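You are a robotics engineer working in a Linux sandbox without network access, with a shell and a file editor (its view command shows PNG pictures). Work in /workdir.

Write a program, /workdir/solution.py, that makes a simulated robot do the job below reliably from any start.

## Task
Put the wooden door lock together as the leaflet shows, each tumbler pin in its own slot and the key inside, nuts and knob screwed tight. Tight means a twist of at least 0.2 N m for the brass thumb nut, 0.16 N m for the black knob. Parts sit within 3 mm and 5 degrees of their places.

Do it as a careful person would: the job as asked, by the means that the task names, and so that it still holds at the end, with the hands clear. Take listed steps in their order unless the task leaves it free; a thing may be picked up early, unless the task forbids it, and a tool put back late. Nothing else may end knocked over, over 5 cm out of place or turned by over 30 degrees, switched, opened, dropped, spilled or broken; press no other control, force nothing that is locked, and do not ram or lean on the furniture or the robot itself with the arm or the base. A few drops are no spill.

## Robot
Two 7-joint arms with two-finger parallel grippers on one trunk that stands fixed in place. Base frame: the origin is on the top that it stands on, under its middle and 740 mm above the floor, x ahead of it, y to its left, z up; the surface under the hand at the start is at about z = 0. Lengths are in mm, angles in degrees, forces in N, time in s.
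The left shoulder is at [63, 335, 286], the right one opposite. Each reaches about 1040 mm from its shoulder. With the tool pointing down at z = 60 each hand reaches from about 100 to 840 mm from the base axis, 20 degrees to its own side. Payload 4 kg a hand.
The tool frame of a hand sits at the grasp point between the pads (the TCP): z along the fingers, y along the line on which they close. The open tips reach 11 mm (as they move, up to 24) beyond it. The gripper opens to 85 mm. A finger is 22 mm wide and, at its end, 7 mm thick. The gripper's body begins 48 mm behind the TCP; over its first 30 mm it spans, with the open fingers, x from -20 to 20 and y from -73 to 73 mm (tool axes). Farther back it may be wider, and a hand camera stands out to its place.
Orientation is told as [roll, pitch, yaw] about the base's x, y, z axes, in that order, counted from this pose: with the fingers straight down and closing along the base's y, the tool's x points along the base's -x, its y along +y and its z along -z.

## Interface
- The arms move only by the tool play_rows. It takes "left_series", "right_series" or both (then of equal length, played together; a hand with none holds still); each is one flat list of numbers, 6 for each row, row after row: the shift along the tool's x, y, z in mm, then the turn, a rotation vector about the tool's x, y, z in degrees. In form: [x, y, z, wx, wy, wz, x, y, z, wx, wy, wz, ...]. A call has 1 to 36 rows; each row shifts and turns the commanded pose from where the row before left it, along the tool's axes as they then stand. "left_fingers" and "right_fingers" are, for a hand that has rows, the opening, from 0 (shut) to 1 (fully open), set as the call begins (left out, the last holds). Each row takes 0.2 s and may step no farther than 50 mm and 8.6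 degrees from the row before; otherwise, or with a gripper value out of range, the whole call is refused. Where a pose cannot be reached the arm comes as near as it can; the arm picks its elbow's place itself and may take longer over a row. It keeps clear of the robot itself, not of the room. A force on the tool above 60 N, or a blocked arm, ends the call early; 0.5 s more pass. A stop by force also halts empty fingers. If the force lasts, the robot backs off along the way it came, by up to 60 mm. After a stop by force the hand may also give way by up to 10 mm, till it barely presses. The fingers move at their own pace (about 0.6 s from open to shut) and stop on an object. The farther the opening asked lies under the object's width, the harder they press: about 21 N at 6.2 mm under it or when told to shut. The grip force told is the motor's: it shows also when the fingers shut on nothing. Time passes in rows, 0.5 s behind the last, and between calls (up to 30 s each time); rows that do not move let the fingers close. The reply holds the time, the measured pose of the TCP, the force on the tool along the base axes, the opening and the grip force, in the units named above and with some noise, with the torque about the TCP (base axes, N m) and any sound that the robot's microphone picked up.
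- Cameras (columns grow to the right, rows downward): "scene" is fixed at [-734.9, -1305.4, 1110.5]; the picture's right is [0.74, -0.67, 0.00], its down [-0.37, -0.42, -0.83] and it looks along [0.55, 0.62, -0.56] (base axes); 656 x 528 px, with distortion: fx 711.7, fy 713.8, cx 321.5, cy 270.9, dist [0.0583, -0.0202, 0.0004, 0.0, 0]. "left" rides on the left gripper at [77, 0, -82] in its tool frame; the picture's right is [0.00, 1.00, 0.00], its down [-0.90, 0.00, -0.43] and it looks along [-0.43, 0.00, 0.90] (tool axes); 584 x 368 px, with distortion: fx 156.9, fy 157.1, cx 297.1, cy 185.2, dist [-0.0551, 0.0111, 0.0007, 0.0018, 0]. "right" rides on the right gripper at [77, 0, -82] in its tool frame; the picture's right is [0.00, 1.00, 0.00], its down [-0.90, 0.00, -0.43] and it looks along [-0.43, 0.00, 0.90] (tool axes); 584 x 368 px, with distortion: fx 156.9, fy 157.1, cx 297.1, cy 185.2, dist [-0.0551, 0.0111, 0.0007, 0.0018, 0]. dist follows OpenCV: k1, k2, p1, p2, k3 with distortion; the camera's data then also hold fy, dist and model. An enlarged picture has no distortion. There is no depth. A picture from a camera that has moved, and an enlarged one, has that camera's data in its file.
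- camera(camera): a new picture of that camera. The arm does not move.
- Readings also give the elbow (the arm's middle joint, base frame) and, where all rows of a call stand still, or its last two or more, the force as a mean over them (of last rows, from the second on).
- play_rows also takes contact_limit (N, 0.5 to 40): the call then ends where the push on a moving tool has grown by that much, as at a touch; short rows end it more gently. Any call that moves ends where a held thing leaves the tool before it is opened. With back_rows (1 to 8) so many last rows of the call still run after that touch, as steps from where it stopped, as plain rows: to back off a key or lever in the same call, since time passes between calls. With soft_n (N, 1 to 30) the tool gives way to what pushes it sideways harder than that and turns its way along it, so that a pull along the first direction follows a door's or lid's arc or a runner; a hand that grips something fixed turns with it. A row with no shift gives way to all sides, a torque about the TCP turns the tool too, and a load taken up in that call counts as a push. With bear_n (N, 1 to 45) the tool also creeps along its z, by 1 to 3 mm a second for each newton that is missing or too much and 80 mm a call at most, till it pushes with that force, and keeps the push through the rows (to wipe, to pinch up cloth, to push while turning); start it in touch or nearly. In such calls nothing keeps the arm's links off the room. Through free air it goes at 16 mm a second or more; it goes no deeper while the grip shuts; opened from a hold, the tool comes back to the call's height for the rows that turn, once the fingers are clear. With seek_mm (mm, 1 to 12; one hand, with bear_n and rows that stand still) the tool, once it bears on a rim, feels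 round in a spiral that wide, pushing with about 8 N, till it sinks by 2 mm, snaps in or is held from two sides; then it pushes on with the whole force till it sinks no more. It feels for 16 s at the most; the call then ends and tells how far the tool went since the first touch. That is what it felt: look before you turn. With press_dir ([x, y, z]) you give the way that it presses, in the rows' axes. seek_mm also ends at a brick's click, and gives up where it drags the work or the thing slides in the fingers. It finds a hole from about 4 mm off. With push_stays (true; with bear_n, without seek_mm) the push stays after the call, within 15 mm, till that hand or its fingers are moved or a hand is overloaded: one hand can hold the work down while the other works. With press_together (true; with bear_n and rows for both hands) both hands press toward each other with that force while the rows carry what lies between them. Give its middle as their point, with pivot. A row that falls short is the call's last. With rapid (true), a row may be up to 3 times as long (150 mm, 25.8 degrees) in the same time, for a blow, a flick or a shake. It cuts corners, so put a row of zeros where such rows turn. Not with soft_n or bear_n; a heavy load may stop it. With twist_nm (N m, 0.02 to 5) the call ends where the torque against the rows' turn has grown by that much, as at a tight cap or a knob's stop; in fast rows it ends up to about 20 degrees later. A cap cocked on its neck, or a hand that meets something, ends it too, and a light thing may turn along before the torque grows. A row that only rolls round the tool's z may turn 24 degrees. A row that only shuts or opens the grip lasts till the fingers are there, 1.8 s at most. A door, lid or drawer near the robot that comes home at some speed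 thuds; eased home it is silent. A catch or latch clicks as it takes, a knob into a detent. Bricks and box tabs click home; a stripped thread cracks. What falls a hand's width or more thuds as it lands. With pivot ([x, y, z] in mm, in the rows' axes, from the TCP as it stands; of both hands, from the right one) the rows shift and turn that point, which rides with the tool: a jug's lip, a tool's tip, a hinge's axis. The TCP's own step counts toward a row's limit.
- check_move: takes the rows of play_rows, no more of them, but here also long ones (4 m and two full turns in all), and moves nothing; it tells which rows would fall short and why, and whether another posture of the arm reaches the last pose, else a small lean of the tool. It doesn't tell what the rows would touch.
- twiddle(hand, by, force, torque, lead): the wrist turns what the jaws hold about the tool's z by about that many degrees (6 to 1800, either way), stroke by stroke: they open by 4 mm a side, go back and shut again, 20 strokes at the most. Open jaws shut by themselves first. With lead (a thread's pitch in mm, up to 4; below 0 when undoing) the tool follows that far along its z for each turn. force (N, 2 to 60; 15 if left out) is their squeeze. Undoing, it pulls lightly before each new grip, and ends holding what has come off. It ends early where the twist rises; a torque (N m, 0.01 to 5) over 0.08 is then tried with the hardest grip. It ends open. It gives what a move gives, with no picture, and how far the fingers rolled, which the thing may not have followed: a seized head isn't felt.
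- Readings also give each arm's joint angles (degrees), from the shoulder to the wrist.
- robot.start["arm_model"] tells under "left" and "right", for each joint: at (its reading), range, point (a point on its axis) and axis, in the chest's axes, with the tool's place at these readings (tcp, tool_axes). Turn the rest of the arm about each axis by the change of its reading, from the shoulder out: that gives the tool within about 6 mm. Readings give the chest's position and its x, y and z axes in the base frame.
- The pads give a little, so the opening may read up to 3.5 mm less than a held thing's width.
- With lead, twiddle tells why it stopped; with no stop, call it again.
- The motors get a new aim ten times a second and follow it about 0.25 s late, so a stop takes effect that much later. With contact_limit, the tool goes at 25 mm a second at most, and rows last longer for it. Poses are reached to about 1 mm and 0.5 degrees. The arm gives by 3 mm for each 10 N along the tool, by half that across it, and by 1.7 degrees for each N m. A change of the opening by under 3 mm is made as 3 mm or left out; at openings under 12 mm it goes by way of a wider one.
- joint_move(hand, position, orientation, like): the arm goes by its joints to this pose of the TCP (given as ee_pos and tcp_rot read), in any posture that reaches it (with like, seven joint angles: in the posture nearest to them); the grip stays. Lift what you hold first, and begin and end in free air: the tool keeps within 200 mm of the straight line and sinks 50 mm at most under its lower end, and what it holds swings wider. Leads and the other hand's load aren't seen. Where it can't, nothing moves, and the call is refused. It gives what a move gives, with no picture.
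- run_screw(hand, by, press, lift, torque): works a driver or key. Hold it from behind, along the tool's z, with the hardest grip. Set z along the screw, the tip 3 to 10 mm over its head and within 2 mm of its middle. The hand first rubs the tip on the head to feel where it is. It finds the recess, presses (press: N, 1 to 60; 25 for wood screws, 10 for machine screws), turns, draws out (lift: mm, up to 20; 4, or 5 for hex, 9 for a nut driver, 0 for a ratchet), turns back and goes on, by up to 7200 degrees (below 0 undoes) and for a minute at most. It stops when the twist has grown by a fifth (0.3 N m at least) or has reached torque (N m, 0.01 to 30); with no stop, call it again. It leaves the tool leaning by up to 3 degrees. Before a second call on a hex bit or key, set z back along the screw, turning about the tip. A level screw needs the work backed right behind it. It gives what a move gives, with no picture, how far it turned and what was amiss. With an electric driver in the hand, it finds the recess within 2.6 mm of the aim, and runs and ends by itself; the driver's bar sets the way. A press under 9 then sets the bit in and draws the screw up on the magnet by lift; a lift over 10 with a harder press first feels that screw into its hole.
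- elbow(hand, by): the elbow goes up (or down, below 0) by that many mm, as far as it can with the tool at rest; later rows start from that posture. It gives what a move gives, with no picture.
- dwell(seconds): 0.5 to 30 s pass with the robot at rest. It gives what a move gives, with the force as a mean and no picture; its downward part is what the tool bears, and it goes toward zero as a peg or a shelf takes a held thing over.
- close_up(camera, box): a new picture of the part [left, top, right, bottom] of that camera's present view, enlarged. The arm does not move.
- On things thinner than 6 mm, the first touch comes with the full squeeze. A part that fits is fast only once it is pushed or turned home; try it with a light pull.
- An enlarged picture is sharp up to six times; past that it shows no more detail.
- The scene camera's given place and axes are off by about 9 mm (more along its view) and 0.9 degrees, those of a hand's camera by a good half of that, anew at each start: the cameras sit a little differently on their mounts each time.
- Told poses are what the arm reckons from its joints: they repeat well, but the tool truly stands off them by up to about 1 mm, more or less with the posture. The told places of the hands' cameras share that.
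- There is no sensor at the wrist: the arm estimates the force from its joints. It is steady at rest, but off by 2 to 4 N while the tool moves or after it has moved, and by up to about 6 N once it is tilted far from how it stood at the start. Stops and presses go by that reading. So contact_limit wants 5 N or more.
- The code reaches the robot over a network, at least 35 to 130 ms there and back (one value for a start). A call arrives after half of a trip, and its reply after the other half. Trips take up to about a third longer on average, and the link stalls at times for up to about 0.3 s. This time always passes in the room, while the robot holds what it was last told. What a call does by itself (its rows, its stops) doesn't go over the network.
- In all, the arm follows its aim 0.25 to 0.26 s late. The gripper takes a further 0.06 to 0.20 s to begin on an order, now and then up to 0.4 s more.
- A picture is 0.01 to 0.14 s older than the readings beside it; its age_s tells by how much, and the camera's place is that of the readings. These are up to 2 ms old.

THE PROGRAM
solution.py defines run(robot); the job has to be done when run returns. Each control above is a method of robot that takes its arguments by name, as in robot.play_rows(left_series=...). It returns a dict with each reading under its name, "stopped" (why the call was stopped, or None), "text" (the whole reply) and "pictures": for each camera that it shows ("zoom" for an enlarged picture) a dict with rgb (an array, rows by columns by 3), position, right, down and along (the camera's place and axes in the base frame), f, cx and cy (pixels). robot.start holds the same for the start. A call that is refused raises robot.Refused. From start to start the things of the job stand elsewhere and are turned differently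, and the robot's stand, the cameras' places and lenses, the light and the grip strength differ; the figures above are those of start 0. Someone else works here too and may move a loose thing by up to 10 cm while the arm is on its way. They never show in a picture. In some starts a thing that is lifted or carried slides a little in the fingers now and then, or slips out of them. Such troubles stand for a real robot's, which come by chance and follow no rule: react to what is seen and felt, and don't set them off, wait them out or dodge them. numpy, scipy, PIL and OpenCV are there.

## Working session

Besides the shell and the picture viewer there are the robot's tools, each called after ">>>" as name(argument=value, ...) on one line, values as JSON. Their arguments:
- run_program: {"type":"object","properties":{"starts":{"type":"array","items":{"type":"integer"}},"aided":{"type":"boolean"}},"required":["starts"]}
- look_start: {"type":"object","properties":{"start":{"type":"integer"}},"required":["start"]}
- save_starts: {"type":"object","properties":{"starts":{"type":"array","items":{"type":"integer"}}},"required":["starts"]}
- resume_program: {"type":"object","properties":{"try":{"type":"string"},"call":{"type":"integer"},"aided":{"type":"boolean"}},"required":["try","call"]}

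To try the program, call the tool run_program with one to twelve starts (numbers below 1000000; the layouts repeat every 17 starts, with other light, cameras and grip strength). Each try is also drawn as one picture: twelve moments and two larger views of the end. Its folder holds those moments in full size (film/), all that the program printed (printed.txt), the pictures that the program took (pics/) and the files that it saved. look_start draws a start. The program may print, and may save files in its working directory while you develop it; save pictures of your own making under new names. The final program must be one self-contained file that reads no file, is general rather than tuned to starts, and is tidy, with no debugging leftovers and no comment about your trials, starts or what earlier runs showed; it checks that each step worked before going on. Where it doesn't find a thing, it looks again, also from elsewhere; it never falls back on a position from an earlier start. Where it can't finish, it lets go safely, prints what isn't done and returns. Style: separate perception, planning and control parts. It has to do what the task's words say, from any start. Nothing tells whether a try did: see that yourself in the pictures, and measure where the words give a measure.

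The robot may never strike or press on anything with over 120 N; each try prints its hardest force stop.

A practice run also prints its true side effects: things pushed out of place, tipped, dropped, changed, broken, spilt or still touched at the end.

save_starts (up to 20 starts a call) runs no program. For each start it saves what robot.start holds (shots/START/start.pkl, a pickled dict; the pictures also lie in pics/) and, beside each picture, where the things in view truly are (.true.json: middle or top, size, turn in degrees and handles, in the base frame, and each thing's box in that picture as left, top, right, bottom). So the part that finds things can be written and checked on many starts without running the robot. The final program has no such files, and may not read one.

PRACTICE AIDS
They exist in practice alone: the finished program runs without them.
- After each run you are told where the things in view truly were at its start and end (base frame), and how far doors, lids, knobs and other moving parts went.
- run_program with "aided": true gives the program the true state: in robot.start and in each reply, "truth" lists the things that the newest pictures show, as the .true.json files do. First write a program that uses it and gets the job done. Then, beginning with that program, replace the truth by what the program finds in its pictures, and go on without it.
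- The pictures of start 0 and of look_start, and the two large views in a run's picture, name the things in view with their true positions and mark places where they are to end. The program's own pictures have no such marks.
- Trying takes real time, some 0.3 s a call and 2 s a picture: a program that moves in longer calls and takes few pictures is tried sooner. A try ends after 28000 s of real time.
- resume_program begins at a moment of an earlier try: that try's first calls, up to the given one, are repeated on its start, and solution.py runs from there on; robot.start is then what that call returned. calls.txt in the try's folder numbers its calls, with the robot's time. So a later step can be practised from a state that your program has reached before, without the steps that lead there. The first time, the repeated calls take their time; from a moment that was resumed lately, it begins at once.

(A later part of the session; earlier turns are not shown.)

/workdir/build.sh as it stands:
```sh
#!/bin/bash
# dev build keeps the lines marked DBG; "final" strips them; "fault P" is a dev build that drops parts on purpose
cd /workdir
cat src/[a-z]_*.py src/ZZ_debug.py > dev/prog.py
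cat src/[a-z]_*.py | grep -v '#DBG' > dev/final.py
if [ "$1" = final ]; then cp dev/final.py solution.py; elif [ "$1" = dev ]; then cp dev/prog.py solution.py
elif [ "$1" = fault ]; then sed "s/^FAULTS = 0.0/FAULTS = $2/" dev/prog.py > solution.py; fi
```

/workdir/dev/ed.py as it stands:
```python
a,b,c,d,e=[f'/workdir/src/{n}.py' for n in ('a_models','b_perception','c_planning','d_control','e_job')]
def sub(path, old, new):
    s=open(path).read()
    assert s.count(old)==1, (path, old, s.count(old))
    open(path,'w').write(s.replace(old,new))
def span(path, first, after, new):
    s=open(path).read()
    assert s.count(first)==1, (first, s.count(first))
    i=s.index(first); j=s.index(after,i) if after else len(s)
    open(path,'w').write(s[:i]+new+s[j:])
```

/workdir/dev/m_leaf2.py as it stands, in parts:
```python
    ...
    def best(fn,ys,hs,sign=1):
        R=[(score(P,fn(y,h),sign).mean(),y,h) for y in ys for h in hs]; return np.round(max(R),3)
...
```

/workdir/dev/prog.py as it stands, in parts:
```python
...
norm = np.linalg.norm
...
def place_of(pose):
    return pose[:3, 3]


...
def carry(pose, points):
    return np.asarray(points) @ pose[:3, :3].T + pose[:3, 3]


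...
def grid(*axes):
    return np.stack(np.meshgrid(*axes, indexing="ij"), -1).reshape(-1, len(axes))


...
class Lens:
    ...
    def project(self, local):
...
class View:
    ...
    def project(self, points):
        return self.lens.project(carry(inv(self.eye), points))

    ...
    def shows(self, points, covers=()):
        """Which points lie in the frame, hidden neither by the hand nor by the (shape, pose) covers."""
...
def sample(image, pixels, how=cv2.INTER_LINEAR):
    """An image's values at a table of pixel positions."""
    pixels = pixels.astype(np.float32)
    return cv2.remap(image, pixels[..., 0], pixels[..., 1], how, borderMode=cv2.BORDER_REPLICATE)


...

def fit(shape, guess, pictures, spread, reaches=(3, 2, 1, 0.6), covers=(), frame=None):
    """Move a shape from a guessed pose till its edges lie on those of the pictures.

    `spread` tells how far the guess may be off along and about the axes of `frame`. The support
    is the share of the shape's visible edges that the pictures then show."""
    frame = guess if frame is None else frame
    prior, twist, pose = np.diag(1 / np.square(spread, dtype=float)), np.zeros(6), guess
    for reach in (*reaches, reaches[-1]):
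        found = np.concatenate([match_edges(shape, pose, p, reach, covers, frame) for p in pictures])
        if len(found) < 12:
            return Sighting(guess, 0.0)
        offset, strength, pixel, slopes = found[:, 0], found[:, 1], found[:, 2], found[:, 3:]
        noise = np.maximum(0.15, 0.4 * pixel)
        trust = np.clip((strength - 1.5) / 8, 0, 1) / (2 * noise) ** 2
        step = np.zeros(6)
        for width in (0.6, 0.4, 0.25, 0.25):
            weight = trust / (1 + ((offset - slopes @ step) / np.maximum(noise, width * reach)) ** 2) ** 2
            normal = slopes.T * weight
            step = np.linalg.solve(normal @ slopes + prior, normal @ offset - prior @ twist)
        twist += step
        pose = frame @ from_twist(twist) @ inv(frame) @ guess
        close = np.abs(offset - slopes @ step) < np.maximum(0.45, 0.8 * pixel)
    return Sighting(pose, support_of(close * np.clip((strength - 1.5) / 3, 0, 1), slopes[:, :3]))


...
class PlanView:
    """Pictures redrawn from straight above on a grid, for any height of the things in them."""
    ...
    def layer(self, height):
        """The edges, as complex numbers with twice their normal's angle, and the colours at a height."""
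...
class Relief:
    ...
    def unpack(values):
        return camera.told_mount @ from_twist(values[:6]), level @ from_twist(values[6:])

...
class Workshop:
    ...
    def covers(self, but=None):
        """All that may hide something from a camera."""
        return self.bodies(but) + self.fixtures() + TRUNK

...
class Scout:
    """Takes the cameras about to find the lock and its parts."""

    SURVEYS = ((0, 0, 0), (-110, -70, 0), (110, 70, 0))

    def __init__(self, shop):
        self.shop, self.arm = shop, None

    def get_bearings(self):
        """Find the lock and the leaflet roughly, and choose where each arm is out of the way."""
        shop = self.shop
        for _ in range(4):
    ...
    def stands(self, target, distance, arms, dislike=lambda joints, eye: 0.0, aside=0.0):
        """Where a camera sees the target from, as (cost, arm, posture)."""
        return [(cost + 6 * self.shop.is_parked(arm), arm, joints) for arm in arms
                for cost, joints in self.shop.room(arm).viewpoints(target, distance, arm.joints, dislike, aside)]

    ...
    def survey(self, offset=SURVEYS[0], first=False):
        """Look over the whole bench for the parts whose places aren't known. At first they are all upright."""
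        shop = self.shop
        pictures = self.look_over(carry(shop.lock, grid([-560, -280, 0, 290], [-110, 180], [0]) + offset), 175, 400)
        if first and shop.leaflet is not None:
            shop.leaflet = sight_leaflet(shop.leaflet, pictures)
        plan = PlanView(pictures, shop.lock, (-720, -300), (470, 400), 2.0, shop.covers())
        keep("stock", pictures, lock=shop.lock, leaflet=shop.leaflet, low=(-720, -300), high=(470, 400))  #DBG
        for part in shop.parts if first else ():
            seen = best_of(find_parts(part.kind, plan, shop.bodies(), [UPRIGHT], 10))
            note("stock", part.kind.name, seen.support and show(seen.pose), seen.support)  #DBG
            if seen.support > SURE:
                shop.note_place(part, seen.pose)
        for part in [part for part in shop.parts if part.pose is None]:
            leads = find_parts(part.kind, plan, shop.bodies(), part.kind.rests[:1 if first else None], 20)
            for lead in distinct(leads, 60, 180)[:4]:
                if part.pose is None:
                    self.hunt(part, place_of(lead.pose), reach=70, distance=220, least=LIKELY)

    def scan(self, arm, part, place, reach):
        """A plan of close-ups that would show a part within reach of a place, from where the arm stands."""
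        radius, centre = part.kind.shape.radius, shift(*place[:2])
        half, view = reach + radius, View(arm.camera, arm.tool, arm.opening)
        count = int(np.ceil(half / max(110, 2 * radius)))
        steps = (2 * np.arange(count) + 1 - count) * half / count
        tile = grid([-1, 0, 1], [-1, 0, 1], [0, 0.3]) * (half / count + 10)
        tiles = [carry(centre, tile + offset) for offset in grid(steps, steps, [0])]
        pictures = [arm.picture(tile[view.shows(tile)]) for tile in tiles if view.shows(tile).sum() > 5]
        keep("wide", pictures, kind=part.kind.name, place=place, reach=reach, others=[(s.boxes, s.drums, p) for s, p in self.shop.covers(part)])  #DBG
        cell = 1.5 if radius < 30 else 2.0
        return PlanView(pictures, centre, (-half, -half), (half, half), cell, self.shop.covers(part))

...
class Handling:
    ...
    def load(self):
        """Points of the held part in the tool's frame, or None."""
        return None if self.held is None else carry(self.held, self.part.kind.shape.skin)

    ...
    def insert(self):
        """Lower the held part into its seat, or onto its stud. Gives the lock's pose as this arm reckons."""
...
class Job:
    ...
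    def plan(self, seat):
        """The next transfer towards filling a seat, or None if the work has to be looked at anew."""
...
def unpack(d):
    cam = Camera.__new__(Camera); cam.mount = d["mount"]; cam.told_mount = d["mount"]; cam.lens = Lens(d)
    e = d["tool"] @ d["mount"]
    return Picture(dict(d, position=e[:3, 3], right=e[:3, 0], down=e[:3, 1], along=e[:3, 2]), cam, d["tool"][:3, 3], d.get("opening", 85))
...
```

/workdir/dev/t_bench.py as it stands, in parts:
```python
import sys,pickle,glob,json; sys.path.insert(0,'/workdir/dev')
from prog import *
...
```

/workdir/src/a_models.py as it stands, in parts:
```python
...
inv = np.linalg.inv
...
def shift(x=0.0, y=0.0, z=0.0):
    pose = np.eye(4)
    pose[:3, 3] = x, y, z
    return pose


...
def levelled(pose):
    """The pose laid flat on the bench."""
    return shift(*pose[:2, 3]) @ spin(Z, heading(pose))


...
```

View /workdir/pics/bench_plan.png

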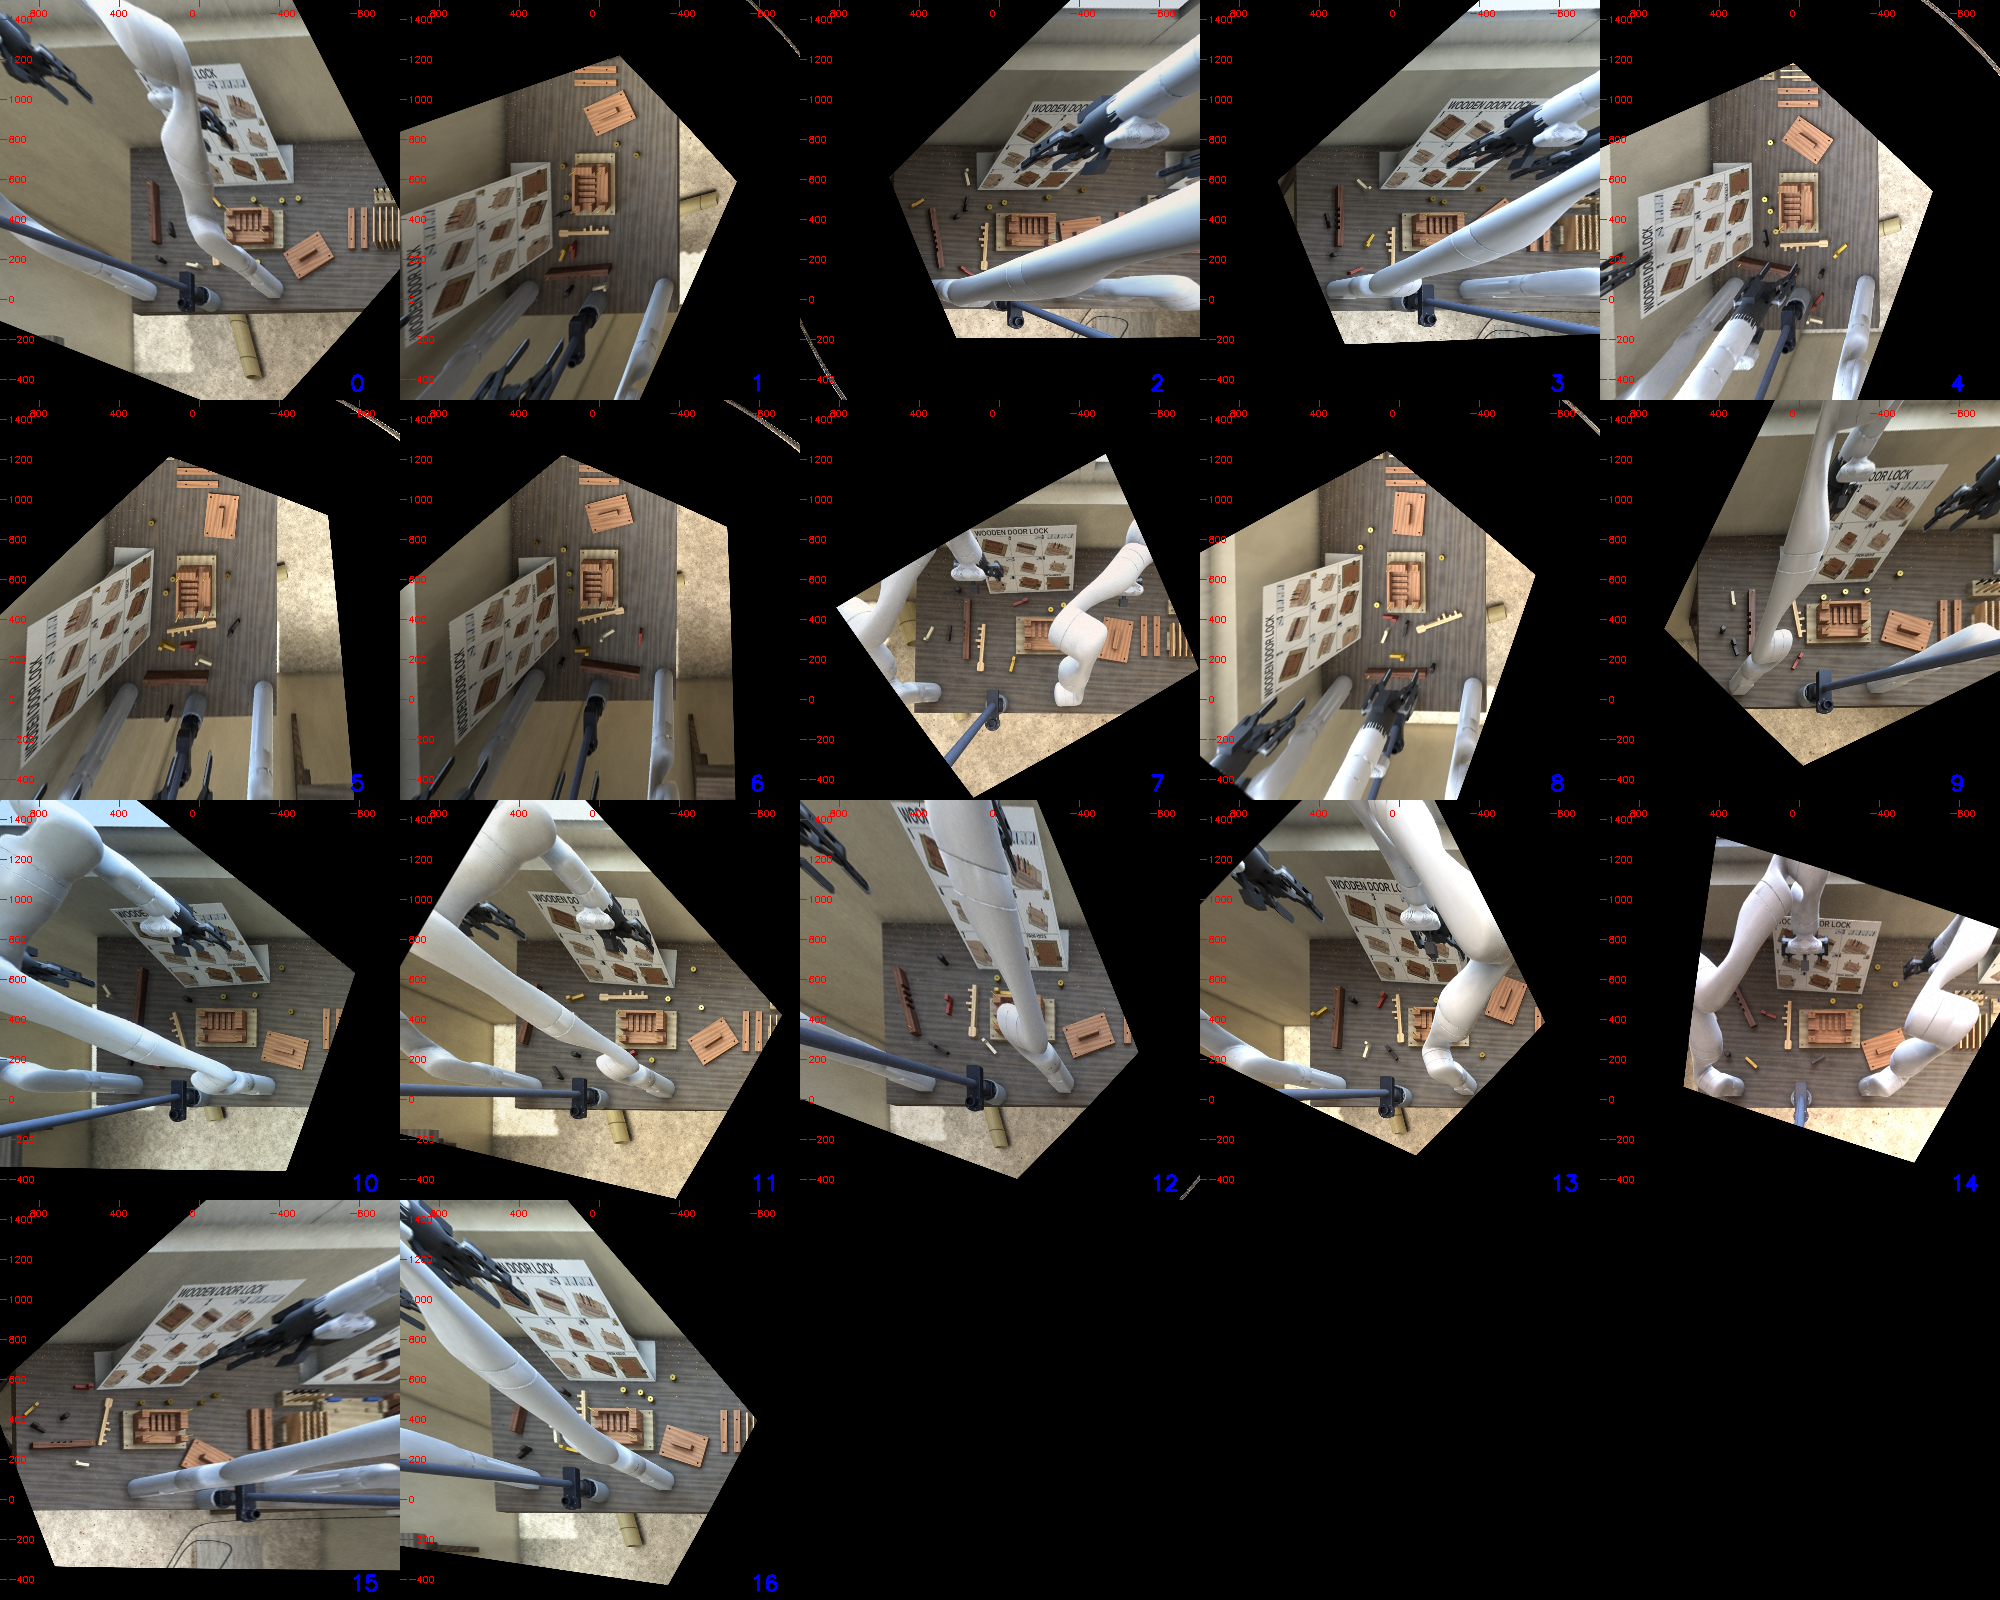

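```bash
cd /workdir; ls -d runs/*/k | wc -l; ls runs/*/k/001_stock.pkl | wc -l; cat > dev/t_bench2.py <<'EOF'
import sys,pickle,glob,json; sys.path.insert(0,'/workdir/dev')
from prog import *
tiles=[]
files=sorted(glob.glob('/workdir/runs/03[34]*/k/001_stock.pkl'))+sorted(glob.glob('/workdir/runs/034_start73/k/*_stock.pkl'))[1:3]
for f in files:
    d=pickle.load(open(f,'rb')); pics=[unpack(p) for p in d['pictures']]
    xs=np.arange(-900,700,4.); ys=np.arange(-600,600,4.)
    P=carry(d['lock'],grid(xs,ys,[0.])); acc=np.zeros((len(xs),len(ys),3)); best=np.zeros((len(xs),len(ys)))
    for p in pics:
        px=p.project(P).reshape(len(xs),len(ys),2); sh=p.shows(P).reshape(best.shape)
        ray=P-place_of(p.eye); w=sh*(np.abs(ray[:,2])/norm(ray,axis=1)).reshape(best.shape)
        im=sample(p.rgb,px); m=w>best; acc[m]=im[m]; best=np.maximum(best,w)
    im=np.ascontiguousarray(np.uint8(acc).transpose(1,0,2)[::-1])
    for v in range(-800,700,200):
        c=int((v+900)/4); cv2.line(im,(c,0),(c,6),(255,0,0),1); cv2.putText(im,str(v),(c-10,16),0,0.3,(255,0,0))
    for v in range(-400,600,200):
        r=int((596-v)/4); cv2.line(im,(0,r),(6,r),(255,0,0),1); cv2.putText(im,str(v),(8,r+3),0,0.3,(255,0,0))
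    cv2.putText(im,f.split('/')[-3],(250,290),0,0.5,(0,255,255),1)
    tiles.append(im)
tiles+= [0*tiles[0]]*(-len(tiles)%4)
out=np.vstack([np.hstack(tiles[i:i+4]) for i in range(0,len(tiles),4)])
cv2.imwrite('/workdir/pics/bench_plan2.png',out[...,::-1])
EOF
python dev/t_bench2.py
```

```text
63
50
```

View /workdir/pics/bench_plan2.png

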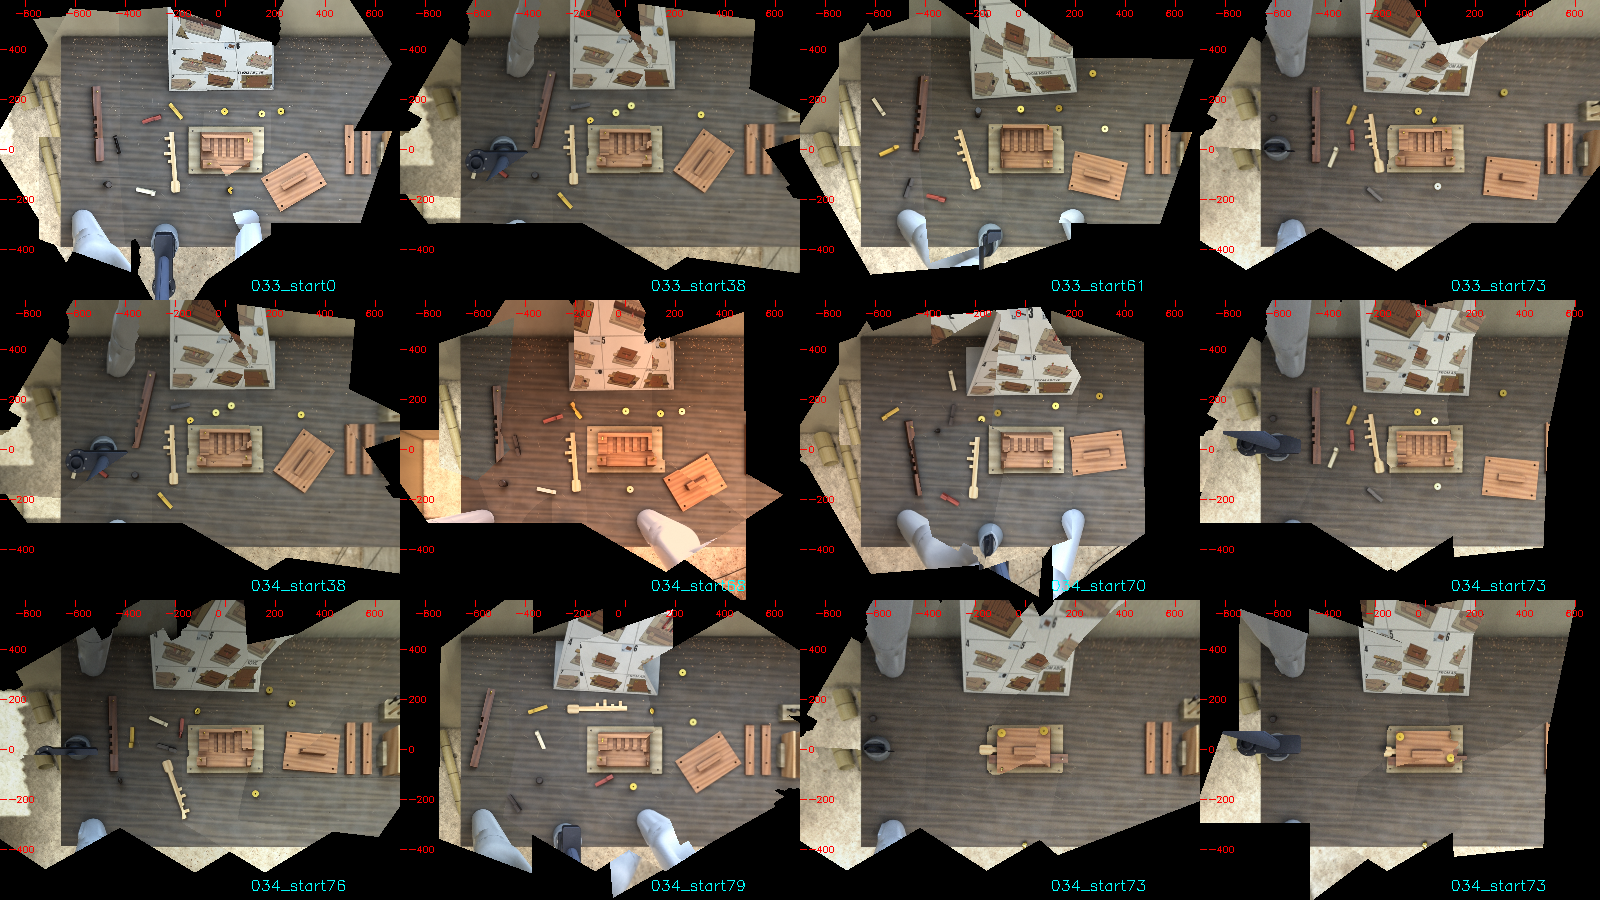

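```bash
cd /workdir; ls dev; cp -r src dev/src_ctx11a; cat > dev/t_top.py <<'EOF'
import sys,pickle,glob,json; sys.path.insert(0,'/workdir/dev')
from prog import *
for f in sorted(glob.glob('/workdir/runs/*/k/001_stock.pkl')):
    d=pickle.load(open(f,'rb')); pics=[unpack(p) for p in d['pictures']]
    t=time.time()
    low=np.array([-900.,-600.]); plan=PlanView(pics,d['lock'],low,(470,400),4.0)
    edges,_,shown=plan.layer(0.0)
    out=[]
    for axis,sign in ((0,1),(1,-1)):
        line=(sign*edges.real.sum(1-axis)/(shown.sum(1-axis)+20))[:85]
        i=line.argmax(); rest=line.copy(); rest[max(0,i-3):i+4]=0
        out.append('%5.0f %.2f n=%3d (2nd %.2f at %4.0f)'%(low[axis]+4*i,line[i],shown.sum(1-axis)[i],rest.max(),low[axis]+4*rest.argmax()))
    print(f.split('/')[-3],*out,'%.1fs'%(time.time()-t))
EOF
OMP_NUM_THREADS=1 python dev/t_top.py
```

```text
__pycache__
base.py
body_knob.py
common.py
e1.py
ed.py
final.py
final_029.py
kin.py
locks.pkl
m_leaf.py
m_leaf2.py
m_lock.py
m_parts.py
meas.py
mkresume.py
mksynth.py
mont.py
names.py
pic.py
prog.py
real.pkl
rel2.py
s.sh
src_ctx10
src_ctx3
src_ctx7
src_ctx9
syn
synth.py
t.py
t_b61.py
t_bench.py
t_bench2.py
t_black.py
t_black2.py
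t_board.py
t_chain.py
t_cmp.py
t_col.py
t_crop.py
t_dbg.py
t_drop.py
t_false.py
t_find.py
t_first.py
t_gap.py
t_gauge.py
t_held.py
t_key.py
t_knob.py
t_leaf.py
t_lock.py
t_param.py
t_perch.py
t_plan.py
t_r67.py
t_rank.py
t_relief.py
t_roll.py
t_route.py
t_route2.py
t_state.py
t_stereo.py
t_sup.py
t_syn.py
t_tint.py
t_tumble.py
t_view.py
t_way.py
tri.py
v.py
x_torque.py
014_start0  -660 0.79 n=201 (2nd 0.19 at -688)  -392 0.42 n=153 (2nd 0.17 at -288) 0.4s
014_start1  -656 0.70 n=171 (2nd 0.23 at -796)  -288 0.36 n=254 (2nd 0.33 at -268) 0.4s
014_start9  -660 0.79 n=203 (2nd 0.21 at -692)  -388 0.60 n=189 (2nd 0.16 at -288) 0.4s
015_start0  -660 0.77 n=196 (2nd 0.71 at -788)  -392 0.42 n=147 (2nd 0.18 at -288) 0.4s
015_start1  -656 0.70 n=172 (2nd 0.22 at -796)  -268 0.33 n=318 (2nd 0.33 at -288) 0.4s
015_start12  -660 0.73 n=205 (2nd 0.20 at -692)  -388 0.60 n=189 (2nd 0.18 at -288) 0.4s
015_start3  -660 0.81 n=204 (2nd 0.20 at -688)  -388 0.61 n=192 (2nd 0.17 at -264) 0.3s
015_start7  -660 0.84 n=196 (2nd 0.16 at -684)  -388 0.41 n=215 (2nd 0.18 at -300) 0.4s
015_start9  -660 0.79 n=202 (2nd 0.21 at -696)  -388 0.60 n=188 (2nd 0.15 at -288) 0.4s
017_start34  -660 0.74 n=171 (2nd 0.67 at -800)  -388 0.42 n=118 (2nd 0.27 at -288) 0.4s
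017_start35  -660 0.72 n=211 (2nd 0.11 at -888)  -392 0.52 n=138 (2nd 0.30 at -288) 0.4s
017_start36  -660 0.72 n=203 (2nd 0.21 at -692)  -392 0.55 n=142 (2nd 0.20 at -300) 0.4s
017_start38  -660 0.74 n=172 (2nd 0.21 at -804)  -388 0.80 n=117 (2nd 0.29 at -344) 0.4s
017_start44  -660 0.81 n=203 (2nd 0.20 at -692)  -388 0.56 n=140 (2nd 0.21 at -284) 0.4s
017_start46  -660 0.81 n=204 (2nd 0.20 at -692)  -388 0.45 n=267 (2nd 0.17 at -264) 0.4s
021_start35  -660 0.72 n=211 (2nd 0.11 at -888)  -392 0.52 n=138 (2nd 0.30 at -288) 0.4s
021_start36  -660 0.71 n=203 (2nd 0.22 at -692)  -392 0.54 n=143 (2nd 0.20 at -300) 0.4s
021_start38  -656 0.75 n=172 (2nd 0.24 at -804)  -388 0.81 n=117 (2nd 0.28 at -268) 0.4s
021_start40  -660 0.69 n=210 (2nd 0.11 at -796)  -388 0.49 n=151 (2nd 0.31 at -268) 0.4s
021_start44  -660 0.81 n=203 (2nd 0.20 at -692)  -388 0.53 n=142 (2nd 0.21 at -284) 0.4s
021_start50  -660 0.78 n=200 (2nd 0.15 at -704)  -388 0.52 n=229 (2nd 0.14 at -288) 0.4s
022_start0  -660 0.77 n=196 (2nd 0.69 at -788)  -388 0.42 n=154 (2nd 0.18 at -288) 0.4s
022_start20  -660 0.80 n=204 (2nd 0.22 at -696)  -392 0.61 n=270 (2nd 0.18 at -288) 0.4s
022_start22  -660 0.72 n=212 (2nd 0.07 at -812)  -388 0.53 n=152 (2nd 0.30 at -288) 0.4s
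022_start25  -656 0.69 n=210 (2nd 0.10 at -776)  -388 0.64 n=218 (2nd 0.30 at -288) 0.4s
022_start28  -660 0.81 n=196 (2nd 0.17 at -684)  -388 0.38 n=215 (2nd 0.18 at -300) 0.4s
022_start32  -656 0.77 n=173 (2nd 0.24 at -864)  -388 0.43 n= 26 (2nd 0.21 at -284) 0.4s
023_start52  -660 0.75 n=174 (2nd 0.36 at -828)  -388 0.78 n= 86 (2nd 0.36 at -348) 0.4s
023_start54  -660 0.82 n=204 (2nd 0.20 at -692)  -392 0.55 n=140 (2nd 0.22 at -288) 0.4s
023_start58  -660 0.79 n=173 (2nd 0.67 at -800)  -388 0.39 n=116 (2nd 0.24 at -268) 0.4s
026_start56  -660 0.72 n=211 (2nd 0.18 at -828)  -388 0.53 n=150 (2nd 0.28 at -288) 0.4s
026_start60  -660 0.79 n=205 (2nd 0.20 at -696)  -388 0.45 n=191 (2nd 0.18 at -288) 0.4s
026_start63  -660 0.74 n=203 (2nd 0.21 at -688)  -388 0.57 n=139 (2nd 0.21 at -300) 0.3s
026_start65  -660 0.80 n=203 (2nd 0.20 at -692)  -392 0.57 n=141 (2nd 0.19 at -264) 0.4s
027_start53  -660 0.75 n=205 (2nd 0.19 at -700)  -388 0.44 n=189 (2nd 0.15 at -264) 0.4s
027_start55  -660 0.79 n=173 (2nd 0.24 at -800)  -388 0.80 n=116 (2nd 0.33 at -344) 0.4s
027_start57  -660 0.66 n=212 (2nd 0.07 at -812)  -388 0.49 n=152 (2nd 0.28 at -288) 0.4s
027_start61  -660 0.81 n=205 (2nd 0.22 at -700)  -388 0.49 n=271 (2nd 0.16 at -288) 0.4s
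027_start66  -660 0.81 n=205 (2nd 0.15 at -696)  -388 0.64 n=266 (2nd 0.24 at -284) 0.4s
027_start67  -660 0.86 n=199 (2nd 0.72 at -788)  -388 0.69 n=245 (2nd 0.13 at -372) 0.4s
033_start0  -660 0.79 n=201 (2nd 0.20 at -688)  -392 0.35 n=181 (2nd 0.18 at -288) 0.4s
033_start38  -656 0.73 n=172 (2nd 0.22 at -804)  -388 0.80 n=117 (2nd 0.27 at -360) 0.4s
033_start61  -660 0.82 n=205 (2nd 0.22 at -692)  -388 0.61 n=189 (2nd 0.18 at -292) 0.3s
033_start73  -660 0.72 n=210 (2nd 0.06 at -768)  -388 0.51 n=149 (2nd 0.28 at -288) 0.4s
034_start38  -656 0.74 n=172 (2nd 0.23 at -804)  -388 0.80 n=117 (2nd 0.28 at -344) 0.4s
034_start68  -660 0.79 n=172 (2nd 0.68 at -808)  -392 0.46 n=117 (2nd 0.25 at -268) 0.4s
034_start70  -660 0.79 n=204 (2nd 0.20 at -696)  -388 0.43 n=265 (2nd 0.14 at -264) 0.4s
034_start73  -660 0.71 n=172 (2nd 0.10 at -892)  -388 0.87 n=172 (2nd 0.33 at -292) 0.4s
034_start76  -660 0.71 n=209 (2nd 0.11 at -792)  -388 0.66 n=221 (2nd 0.30 at -288) 0.4s
034_start79  -660 0.76 n=196 (2nd 0.13 at -696)  -388 0.39 n=216 (2nd 0.15 at -296) 0.4s
```

```bash
cd /workdir; sed -n 325,394p src/a_models.py; cat dev/mkresume.py; ls runs/034_start73/st | head -30 | tr '\n' ' '; cat dev/t_first.py | head -40
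```

```text
def round_kind(name, shape, floor, tint):
    *_, radius, low, high = shape.drums[shape.drums[:, 2].argmax()]
    rests = rests_of(shape, spin(Y, 90), spin(Y, 180))
    pinches = [Pinch(Y, 2 * radius, grid([0], [0], spaced(low, high, 0.5))),
               pinch(Z, (-7, 7), (-7, 7), (0, shape.high[2]))]
    return Kind(name, shape, [Grip(0, 0, (0,), 2 * radius, floor)], ROUND, tint, rests, rests, pinches)


KINDS = {kind.name: kind for kind in (
    board_kind(((0.33, 0.21, 0.17), (0.35, 0.1, 0.12))),
    bar_kind(((-0.06, 0.19, 0.01), (0.35, 0.12, 0.16))),
    key_kind(((0.64, 0.03, 0.15), (0.45, 0.12, 0.14))),
    pin_kind("yellow", ((0.6, 0.07, 0.6), (0.45, 0.17, 0.33))),
    pin_kind("red", ((-0.18, 0.54, 0.0), (0.5, 0.26, 0.2))),
    pin_kind("cream", ((0.75, -0.05, 0.04), (0.45, 0.14, 0.16))),
    pin_kind("black", ((-0.25, -0.04, -0.13), (0.55, 0.1, 0.14))),
    round_kind("nut", NUT, 2.5, ((0.5, 0.0, 0.55), (0.8, 0.24, 0.6))),
    round_kind("knob", KNOB, 14.0, ((-0.2, -0.04, -0.13), (0.5, 0.1, 0.15))))}
SEATS = [Seat(KINDS["bar"], shift(15, -30, 23.2), 49, None, 2),
         *(Seat(KINDS[f"{colour} pin"], shift(30 * i - 45, 14.6, 23.2), 47, None, 3) for i, colour in enumerate(HEADS)),
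         Seat(KINDS["key"], shift(-49, 12.3, 35.5), 49, None, 4),
         Seat(KINDS["front board"], shift(0, 0, 49), 72.5, None, 5),
         *(Seat(KINDS["nut"], shift(x, y, 61), 72.5, Thread(1.0, 0.2), 6) for x, y in STUDS),
         Seat(KINDS["knob"], shift(145, -30, 46.6), 58.5, Thread(1.0, 0.16), 7)]
STEPS = {seat.kind.name: seat.step for seat in SEATS}

SHEET = Shape(boxes=[(-210, 210, 2, 297, -1.5, 0)], step=6.0)
LEAFLET = Shape(boxes=[(-212, 212, 0, 299, -150, 1)])
LEAFLET_LEAN = spin(X, 62)
LEAFLET_DEPTH = 205.0
TRUNK = [(Shape(boxes=[(-112, 78, -33, 33, 85, 120)],
                drums=[(15, 0, 48, 0, 90), (60, 330, 50, 0, 335), (60, -330, 50, 0, 335)]), np.eye(4)),
         (Shape(drums=[(0, 0, 22, 0, 900)]), shift(10, 0, 110) @ spin(Y, -15.5))]
CAMERA_CASE = Shape(boxes=[(45, 103, -25, 25, -125, -74)])


def finger_reach(opening):
    """How far the fingertips stand beyond the tool's point at this opening."""
    return float(np.interp(opening, (14, 30, 45, 60, 85), (24.0, 23.6, 21.9, 18.9, 11.1)))


class Part:
    """One part of the kit, with its pose if that is known, its seat if it is in one, and where it was last sought."""

    def __init__(self, kind):
        self.kind = kind
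        self.pose = self.seat = self.lost_at = None


@functools.lru_cache(maxsize=None)
def hand_shape(opening):
    """Fingers, knuckles, body and camera of a hand, in the tool's frame."""
    gap, tip = opening / 2, finger_reach(opening)
    finger = [(11, gap, gap + 7.2, tip - 38, tip), (11, gap, gap + 12, tip - 38, tip - 6),
              (11, gap, gap + 13.8, tip - 38, tip - 10), (14, gap + 2, gap + 22, tip - 50, tip - 33),
              (18, min(gap, 24), gap / 2 + 44, -56, tip - 46), (20, 8, gap / 3 + 60, -85, -52)]
    boxes = [(-half, half, *sorted((side * y0, side * y1)), z0, z1)
             for half, y0, y1, z0, z1 in finger for side in (1, -1)]
    boxes += [(-30, 30, -42, 42, -90, -56), (-55, 45, -45, 45, -175, -80), (45, 88, -46, 46, -178, -148)]
    return Shape(boxes=boxes, step=2.0)


@functools.lru_cache(maxsize=None)
def hand_outline(opening):
    """The hand with a margin round it, within which its own edges could be taken for a part's."""
    boxes = hand_shape(opening).boxes.copy()
    inner = np.abs(boxes[:, 1]).argmin(1)
    for box, side in zip(boxes[:10], inner):
        box[1, side] = np.sign(box[1].sum()) * min(abs(box[1, side]), opening / 2)
    return Shape(boxes=boxes + (-1.6, 1.6))
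# usage: mkresume.py RUN STATE [file with extra code that may use job, shop, scout, handling]
import sys,base64,subprocess,textwrap
subprocess.run('/workdir/build.sh')
blob=base64.b64encode(open(f'/workdir/runs/{sys.argv[1]}/st/{sys.argv[2]}.pkl','rb').read()).decode()
body=open(sys.argv[3]).read() if len(sys.argv)>3 else 'if handling: handling.back_out()\njob.assemble()\njob.withdraw()\n'
open('/workdir/solution.py','w').write(open('/workdir/dev/prog.py').read()+f'''

def run(robot):
    import base64
    job, handling = load_state(robot, pickle.loads(base64.b64decode("{blob}")))
    shop, scout = job.shop, job.scout
'''+textwrap.indent(body,'    '))
0039.pkl 0064.pkl 0089.pkl 0115.pkl 0140.pkl 0165.pkl 0173.pkl 0199.pkl 0208.pkl 0218h.pkl 0229.pkl 0237.pkl 0264.pkl 0437.pkl 0448h.pkl 0482.pkl 0829.pkl 0997.pkl 1071h.pkl 1138.pkl 1249h.pkl 1298.pkl 1314.pkl 1328h.pkl 1397.pkl 1736h.pkl 1755.pkl 1755h.pkl 1757.pkl 1825.pkl from common import *
ims=[]
for run,t in (('022_start20','bar'),('022_start25','bar'),('022_start32','bar'),('022_start28','bar'),('022_start22','front board'),('022_start0','nut')):
    L=open(f'/workdir/runs/{run}/log.txt').read().split('\n')
    idx=[i for i,l in enumerate(L) if 'SETBACK' in l and ('INJ' in l or 'left the tool' in l)][-1]
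    k=next(l for l in L[idx:] if 'kept' in l and 'wide' in l).split()[-1]
    d=pickle.load(open(f'/workdir/runs/{run}/k/{k}.pkl','rb')); P=[unpack(p) for p in d['pictures']]; print(run,L[idx][:60],k,len(P),d['place'])
    if len(P)>1:
        plan=[p for p in P]; tr=[x for x in d['truth'] if t in x['name']]
        c=np.array(tr[0]['centre']) if tr and t!='nut' else np.array([571,-221,13.]); P=sorted(P,key=lambda p:norm(p.project(c[None])[0]-p.lens.size/2))
    ims.append(P[0].rgb)
save(ims,3)
```

```bash
cd /workdir; python - <<'EOF'
import sys; sys.path.insert(0,'dev')
from ed import *
sub(a,'''LEAFLET_DEPTH = 205.0
''','''LEAFLET_DEPTH = 205.0
BENCH_RIM, BENCH_REAR = np.array([-660.0, -390.0]), np.array([470.0, 430.0])
''')
sub(e,'''SURVEYS = ((0, 0, 0), (-110, -70, 0), (110, 70, 0))''','''SURVEYS = ((0, 0, 0), (-60, -115, 0), (110, 80, 0))''')
sub(e,'''PlanView(pictures, shop.lock, (-720, -300), (470, 400), 2.0, shop.covers())''','''PlanView(pictures, shop.lock, BENCH_RIM - 16, BENCH_REAR, 2.0, shop.covers())''')
sub(e,'''low=(-720, -300), high=(470, 400))''','''low=BENCH_RIM - 16, high=BENCH_REAR)''')
sub(e,'''        """A plan of close-ups that would show a part within reach of a place, from where the arm stands."""
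        radius, centre = part.kind.shape.radius, shift(*place[:2])
''','''        """A plan of close-ups that would show a part on the bench within reach of a place."""
        radius, lock = part.kind.shape.radius, self.shop.lock
        centre = levelled(lock @ shift(*np.maximum(carry(inv(lock), place)[:2], BENCH_RIM + reach)))
''')
EOF
grep -n "def levelled" -A6 src/a_models.py; sed -n 1,30p src/a_models.py; grep -n "^LOCK\|^PLATE\|^CASE\|^STUDS" -B3 -A3 src/a_models.py; cat dev/t_find.py | head -40; cat dev/common.py
```

```text
61:def levelled(pose):
62-    """The pose laid flat on the bench."""
63-    return shift(*pose[:2, 3]) @ spin(Z, heading(pose))
64-
65-
66-def lifted(pose, height):
67-    return shift(0, 0, height) @ pose
"""Assemble the wooden door lock: bar, four pins, key, front board, four nuts, knob.

The file has five parts: geometry and models, perception, planning, control, and the job.
Lengths are in mm and angles in degrees. Poses are 4 x 4 matrices in the base frame.
The lock's own frame lies on the bench amid its four studs, with x towards the knob and
y towards the heads of the pins.
"""
import contextlib
import functools
import itertools
from collections import Counter, namedtuple
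from dataclasses import dataclass

import cv2
import numpy as np
from scipy.linalg import eigh
from scipy.ndimage import gaussian_filter
from scipy.optimize import least_squares
from scipy.spatial import Delaunay
from scipy.spatial.transform import Rotation

# ======================================================================================
# Geometry and models
# ======================================================================================

X, Y, Z = np.eye(3)
inv = np.linalg.inv
norm = np.linalg.norm
RANDOM = np.random.default_rng()

226-        return np.float32(sides.T), np.float32(dashes)
227-
228-
229:STUDS = [(88.2 * i, 59.15 * j) for i, j in ((-1, 1), (1, -1), (1, 1), (-1, -1))]
230:LOCK = Shape(
231-    boxes=[(-150, 150, -95, 95, 0, 15), (-105, 105, -75, 75, 15, 23.2),
232-           (-72.2, 72.2, -75, -45.7, 23.2, 31.3), (-72.2, 72.2, 62.75, 75, 23.2, 49),
233-           (72.2, 105, -75, -45.7, 23.2, 49), (-105, -72.2, -75, -45.7, 23.2, 49),
--
237-       for x in range(-60, 61, 30)],
238-    drums=[(x, y, 2.9, 49, 72.5) for x, y in STUDS],
239-    holes=[(135.7 * i, 80.3 * j, 3.9, 15) for i in (1, -1) for j in (1, -1)], step=4.0)
240:PLATE, CASE = Shape(LOCK.boxes[:1]), Shape(LOCK.boxes[1:])
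241-BAR_STUD = (130.0, 0.0)
242-BAR = Shape(
243-    boxes=[(-150, 150, -15, 5, 0, 23.4), (-150, -68.6, 5, 15, 0, 23.4), (38.6, 150, 5, 15, 0, 23.4)]
from common import *
NM={'notched sliding bar':'bar','toothed wooden key':'key','lock front board':'front board','brass thumb nut':'nut','black knob':'knob',**{c+' tumbler pin':c+' pin' for c in PINS}}
for f in sorted(glob.glob('/workdir/runs/0[12][5-91]_*/k/001_stock.pkl'))[int(sys.argv[1])::2]:
    st=int(f.split('start')[1].split('/')[0]); d=pickle.load(open(f,'rb')); P=[unpack(p) for p in d['pictures']]
    t0=time.time()
    lock=d['lock']; wall=[(LEAFLET,d['leaflet'])]
    plan=PlanView(P,lock,d['low'],d['high'],2.0,[(LOCK,lock)]+wall+TRUNK)
    others=[(LOCK,lock)]; out=[]
    T=[t for t in truth(st) if t['name'] in NM]
    for kind in KINDS.values():
        for _ in range(4 if kind.name=='nut' else 1):
            fs=find_parts(kind,plan,others,kind.rests[:1],10); s=fs[0]
            c=carry(s.pose,kind.shape.middle); err=min([norm(c[:2]-t['centre'][:2]) for t in T if NM[t['name']]==kind.name] or [-1])
            nxt=[x.support for x in fs if norm(place_of(x.pose)-place_of(s.pose))>20]
            out.append(f"{kind.name[:6]} {s.support:.2f}/{max(nxt,default=0):.2f} e{err:.0f}"); others.append((kind.shape,s.pose))
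    print(st,' | '.join(out),round(time.time()-t0))
import sys,pickle,time,json,glob; sys.path.insert(0,'/workdir/dev')
from prog import *
def truth(s):
    T={}
    for c in ['scene','left','right']:
        for t in json.load(open(f'/workdir/shots/{s%17}/pics/000_{c}.true.json'))['things']: T[(t['name'],tuple(t['centre']))]=t
    return list(T.values())
SH={'notched sliding bar':BAR,'toothed wooden key':KEY,'lock front board':BOARD,'brass thumb nut':NUT,'black knob':KNOB,**{c+' tumbler pin':PINS[c] for c in PINS}}
def tpose(t): return shift(*t['centre'][:2])@spin(Z,t['yaw'])
def surveys():
    for f in sorted(glob.glob('/workdir/runs/012*/survey.pkl')+glob.glob('/workdir/runs/*/k/*survey.pkl')):
        s=int(f.split('start')[1].split('/')[0]); d=pickle.load(open(f,'rb'))
        yield s,d,[unpack(p) for p in d['pictures']]
def overlay(p,items,k=1):
    im=cv2.resize(p.rgb,None,fx=k,fy=k,interpolation=cv2.INTER_CUBIC) if k!=1 else p.rgb.copy()
    for shape,pose,col in items:
        P,_=shape.edges_from(carry(inv(pose),place_of(p.eye))); P=carry(pose,P); P=P[p.shows(P)]
        for q in p.project(P): cv2.circle(im,tuple(np.round((q*k+(k-1)/2)*16).astype(int).tolist()),10,col,-1,cv2.LINE_AA,4)
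    return im
def save(ims,cols,name='a'):
    h=max(i.shape[0] for i in ims); w=max(i.shape[1] for i in ims)
    M=np.zeros((h*((len(ims)+cols-1)//cols),w*cols,3),np.uint8)
    for i,im in enumerate(ims): M[(i//cols)*h:(i//cols)*h+im.shape[0],(i%cols)*w:(i%cols)*w+im.shape[1]]=im
    cv2.imwrite(f'/workdir/pics/{name}.png',M[...,::-1])
```

```bash
cd /workdir; python - <<'EOF'
import sys; sys.path.insert(0,'dev')
from ed import *
sub(a,'''BENCH_RIM, BENCH_REAR = np.array([-660.0, -390.0]), np.array([470.0, 430.0])
''','''# Two corners of the bench that the lock's base is fixed to, in the lock's frame. Beyond the first is the floor.
BENCH_RIM, BENCH_REAR = np.array([-660.0, -390.0]), np.array([470.0, 430.0])
''')
EOF
./build.sh; sed -e "s#runs/0\[12\]\[5-91\]_\*#runs/0[23][1-7]_*#" -e "s#d\['low'\],d\['high'\]#BENCH_RIM-16,BENCH_REAR#" dev/t_find.py > dev/t_find2.py; cd dev; (OMP_NUM_THREADS=1 python t_find2.py 0 > /tmp/f0.txt 2>&1 &  OMP_NUM_THREADS=1 python t_find2.py 1 > /tmp/f1.txt 2>&1; wait); cat /tmp/f0.txt /tmp/f1.txt | sed 's/ | /|/g' | cut -c1-260
```

```text
Still running in the background as job /tmp/bash_jobs.1000/62e0d933da5c (pid 11255).
```

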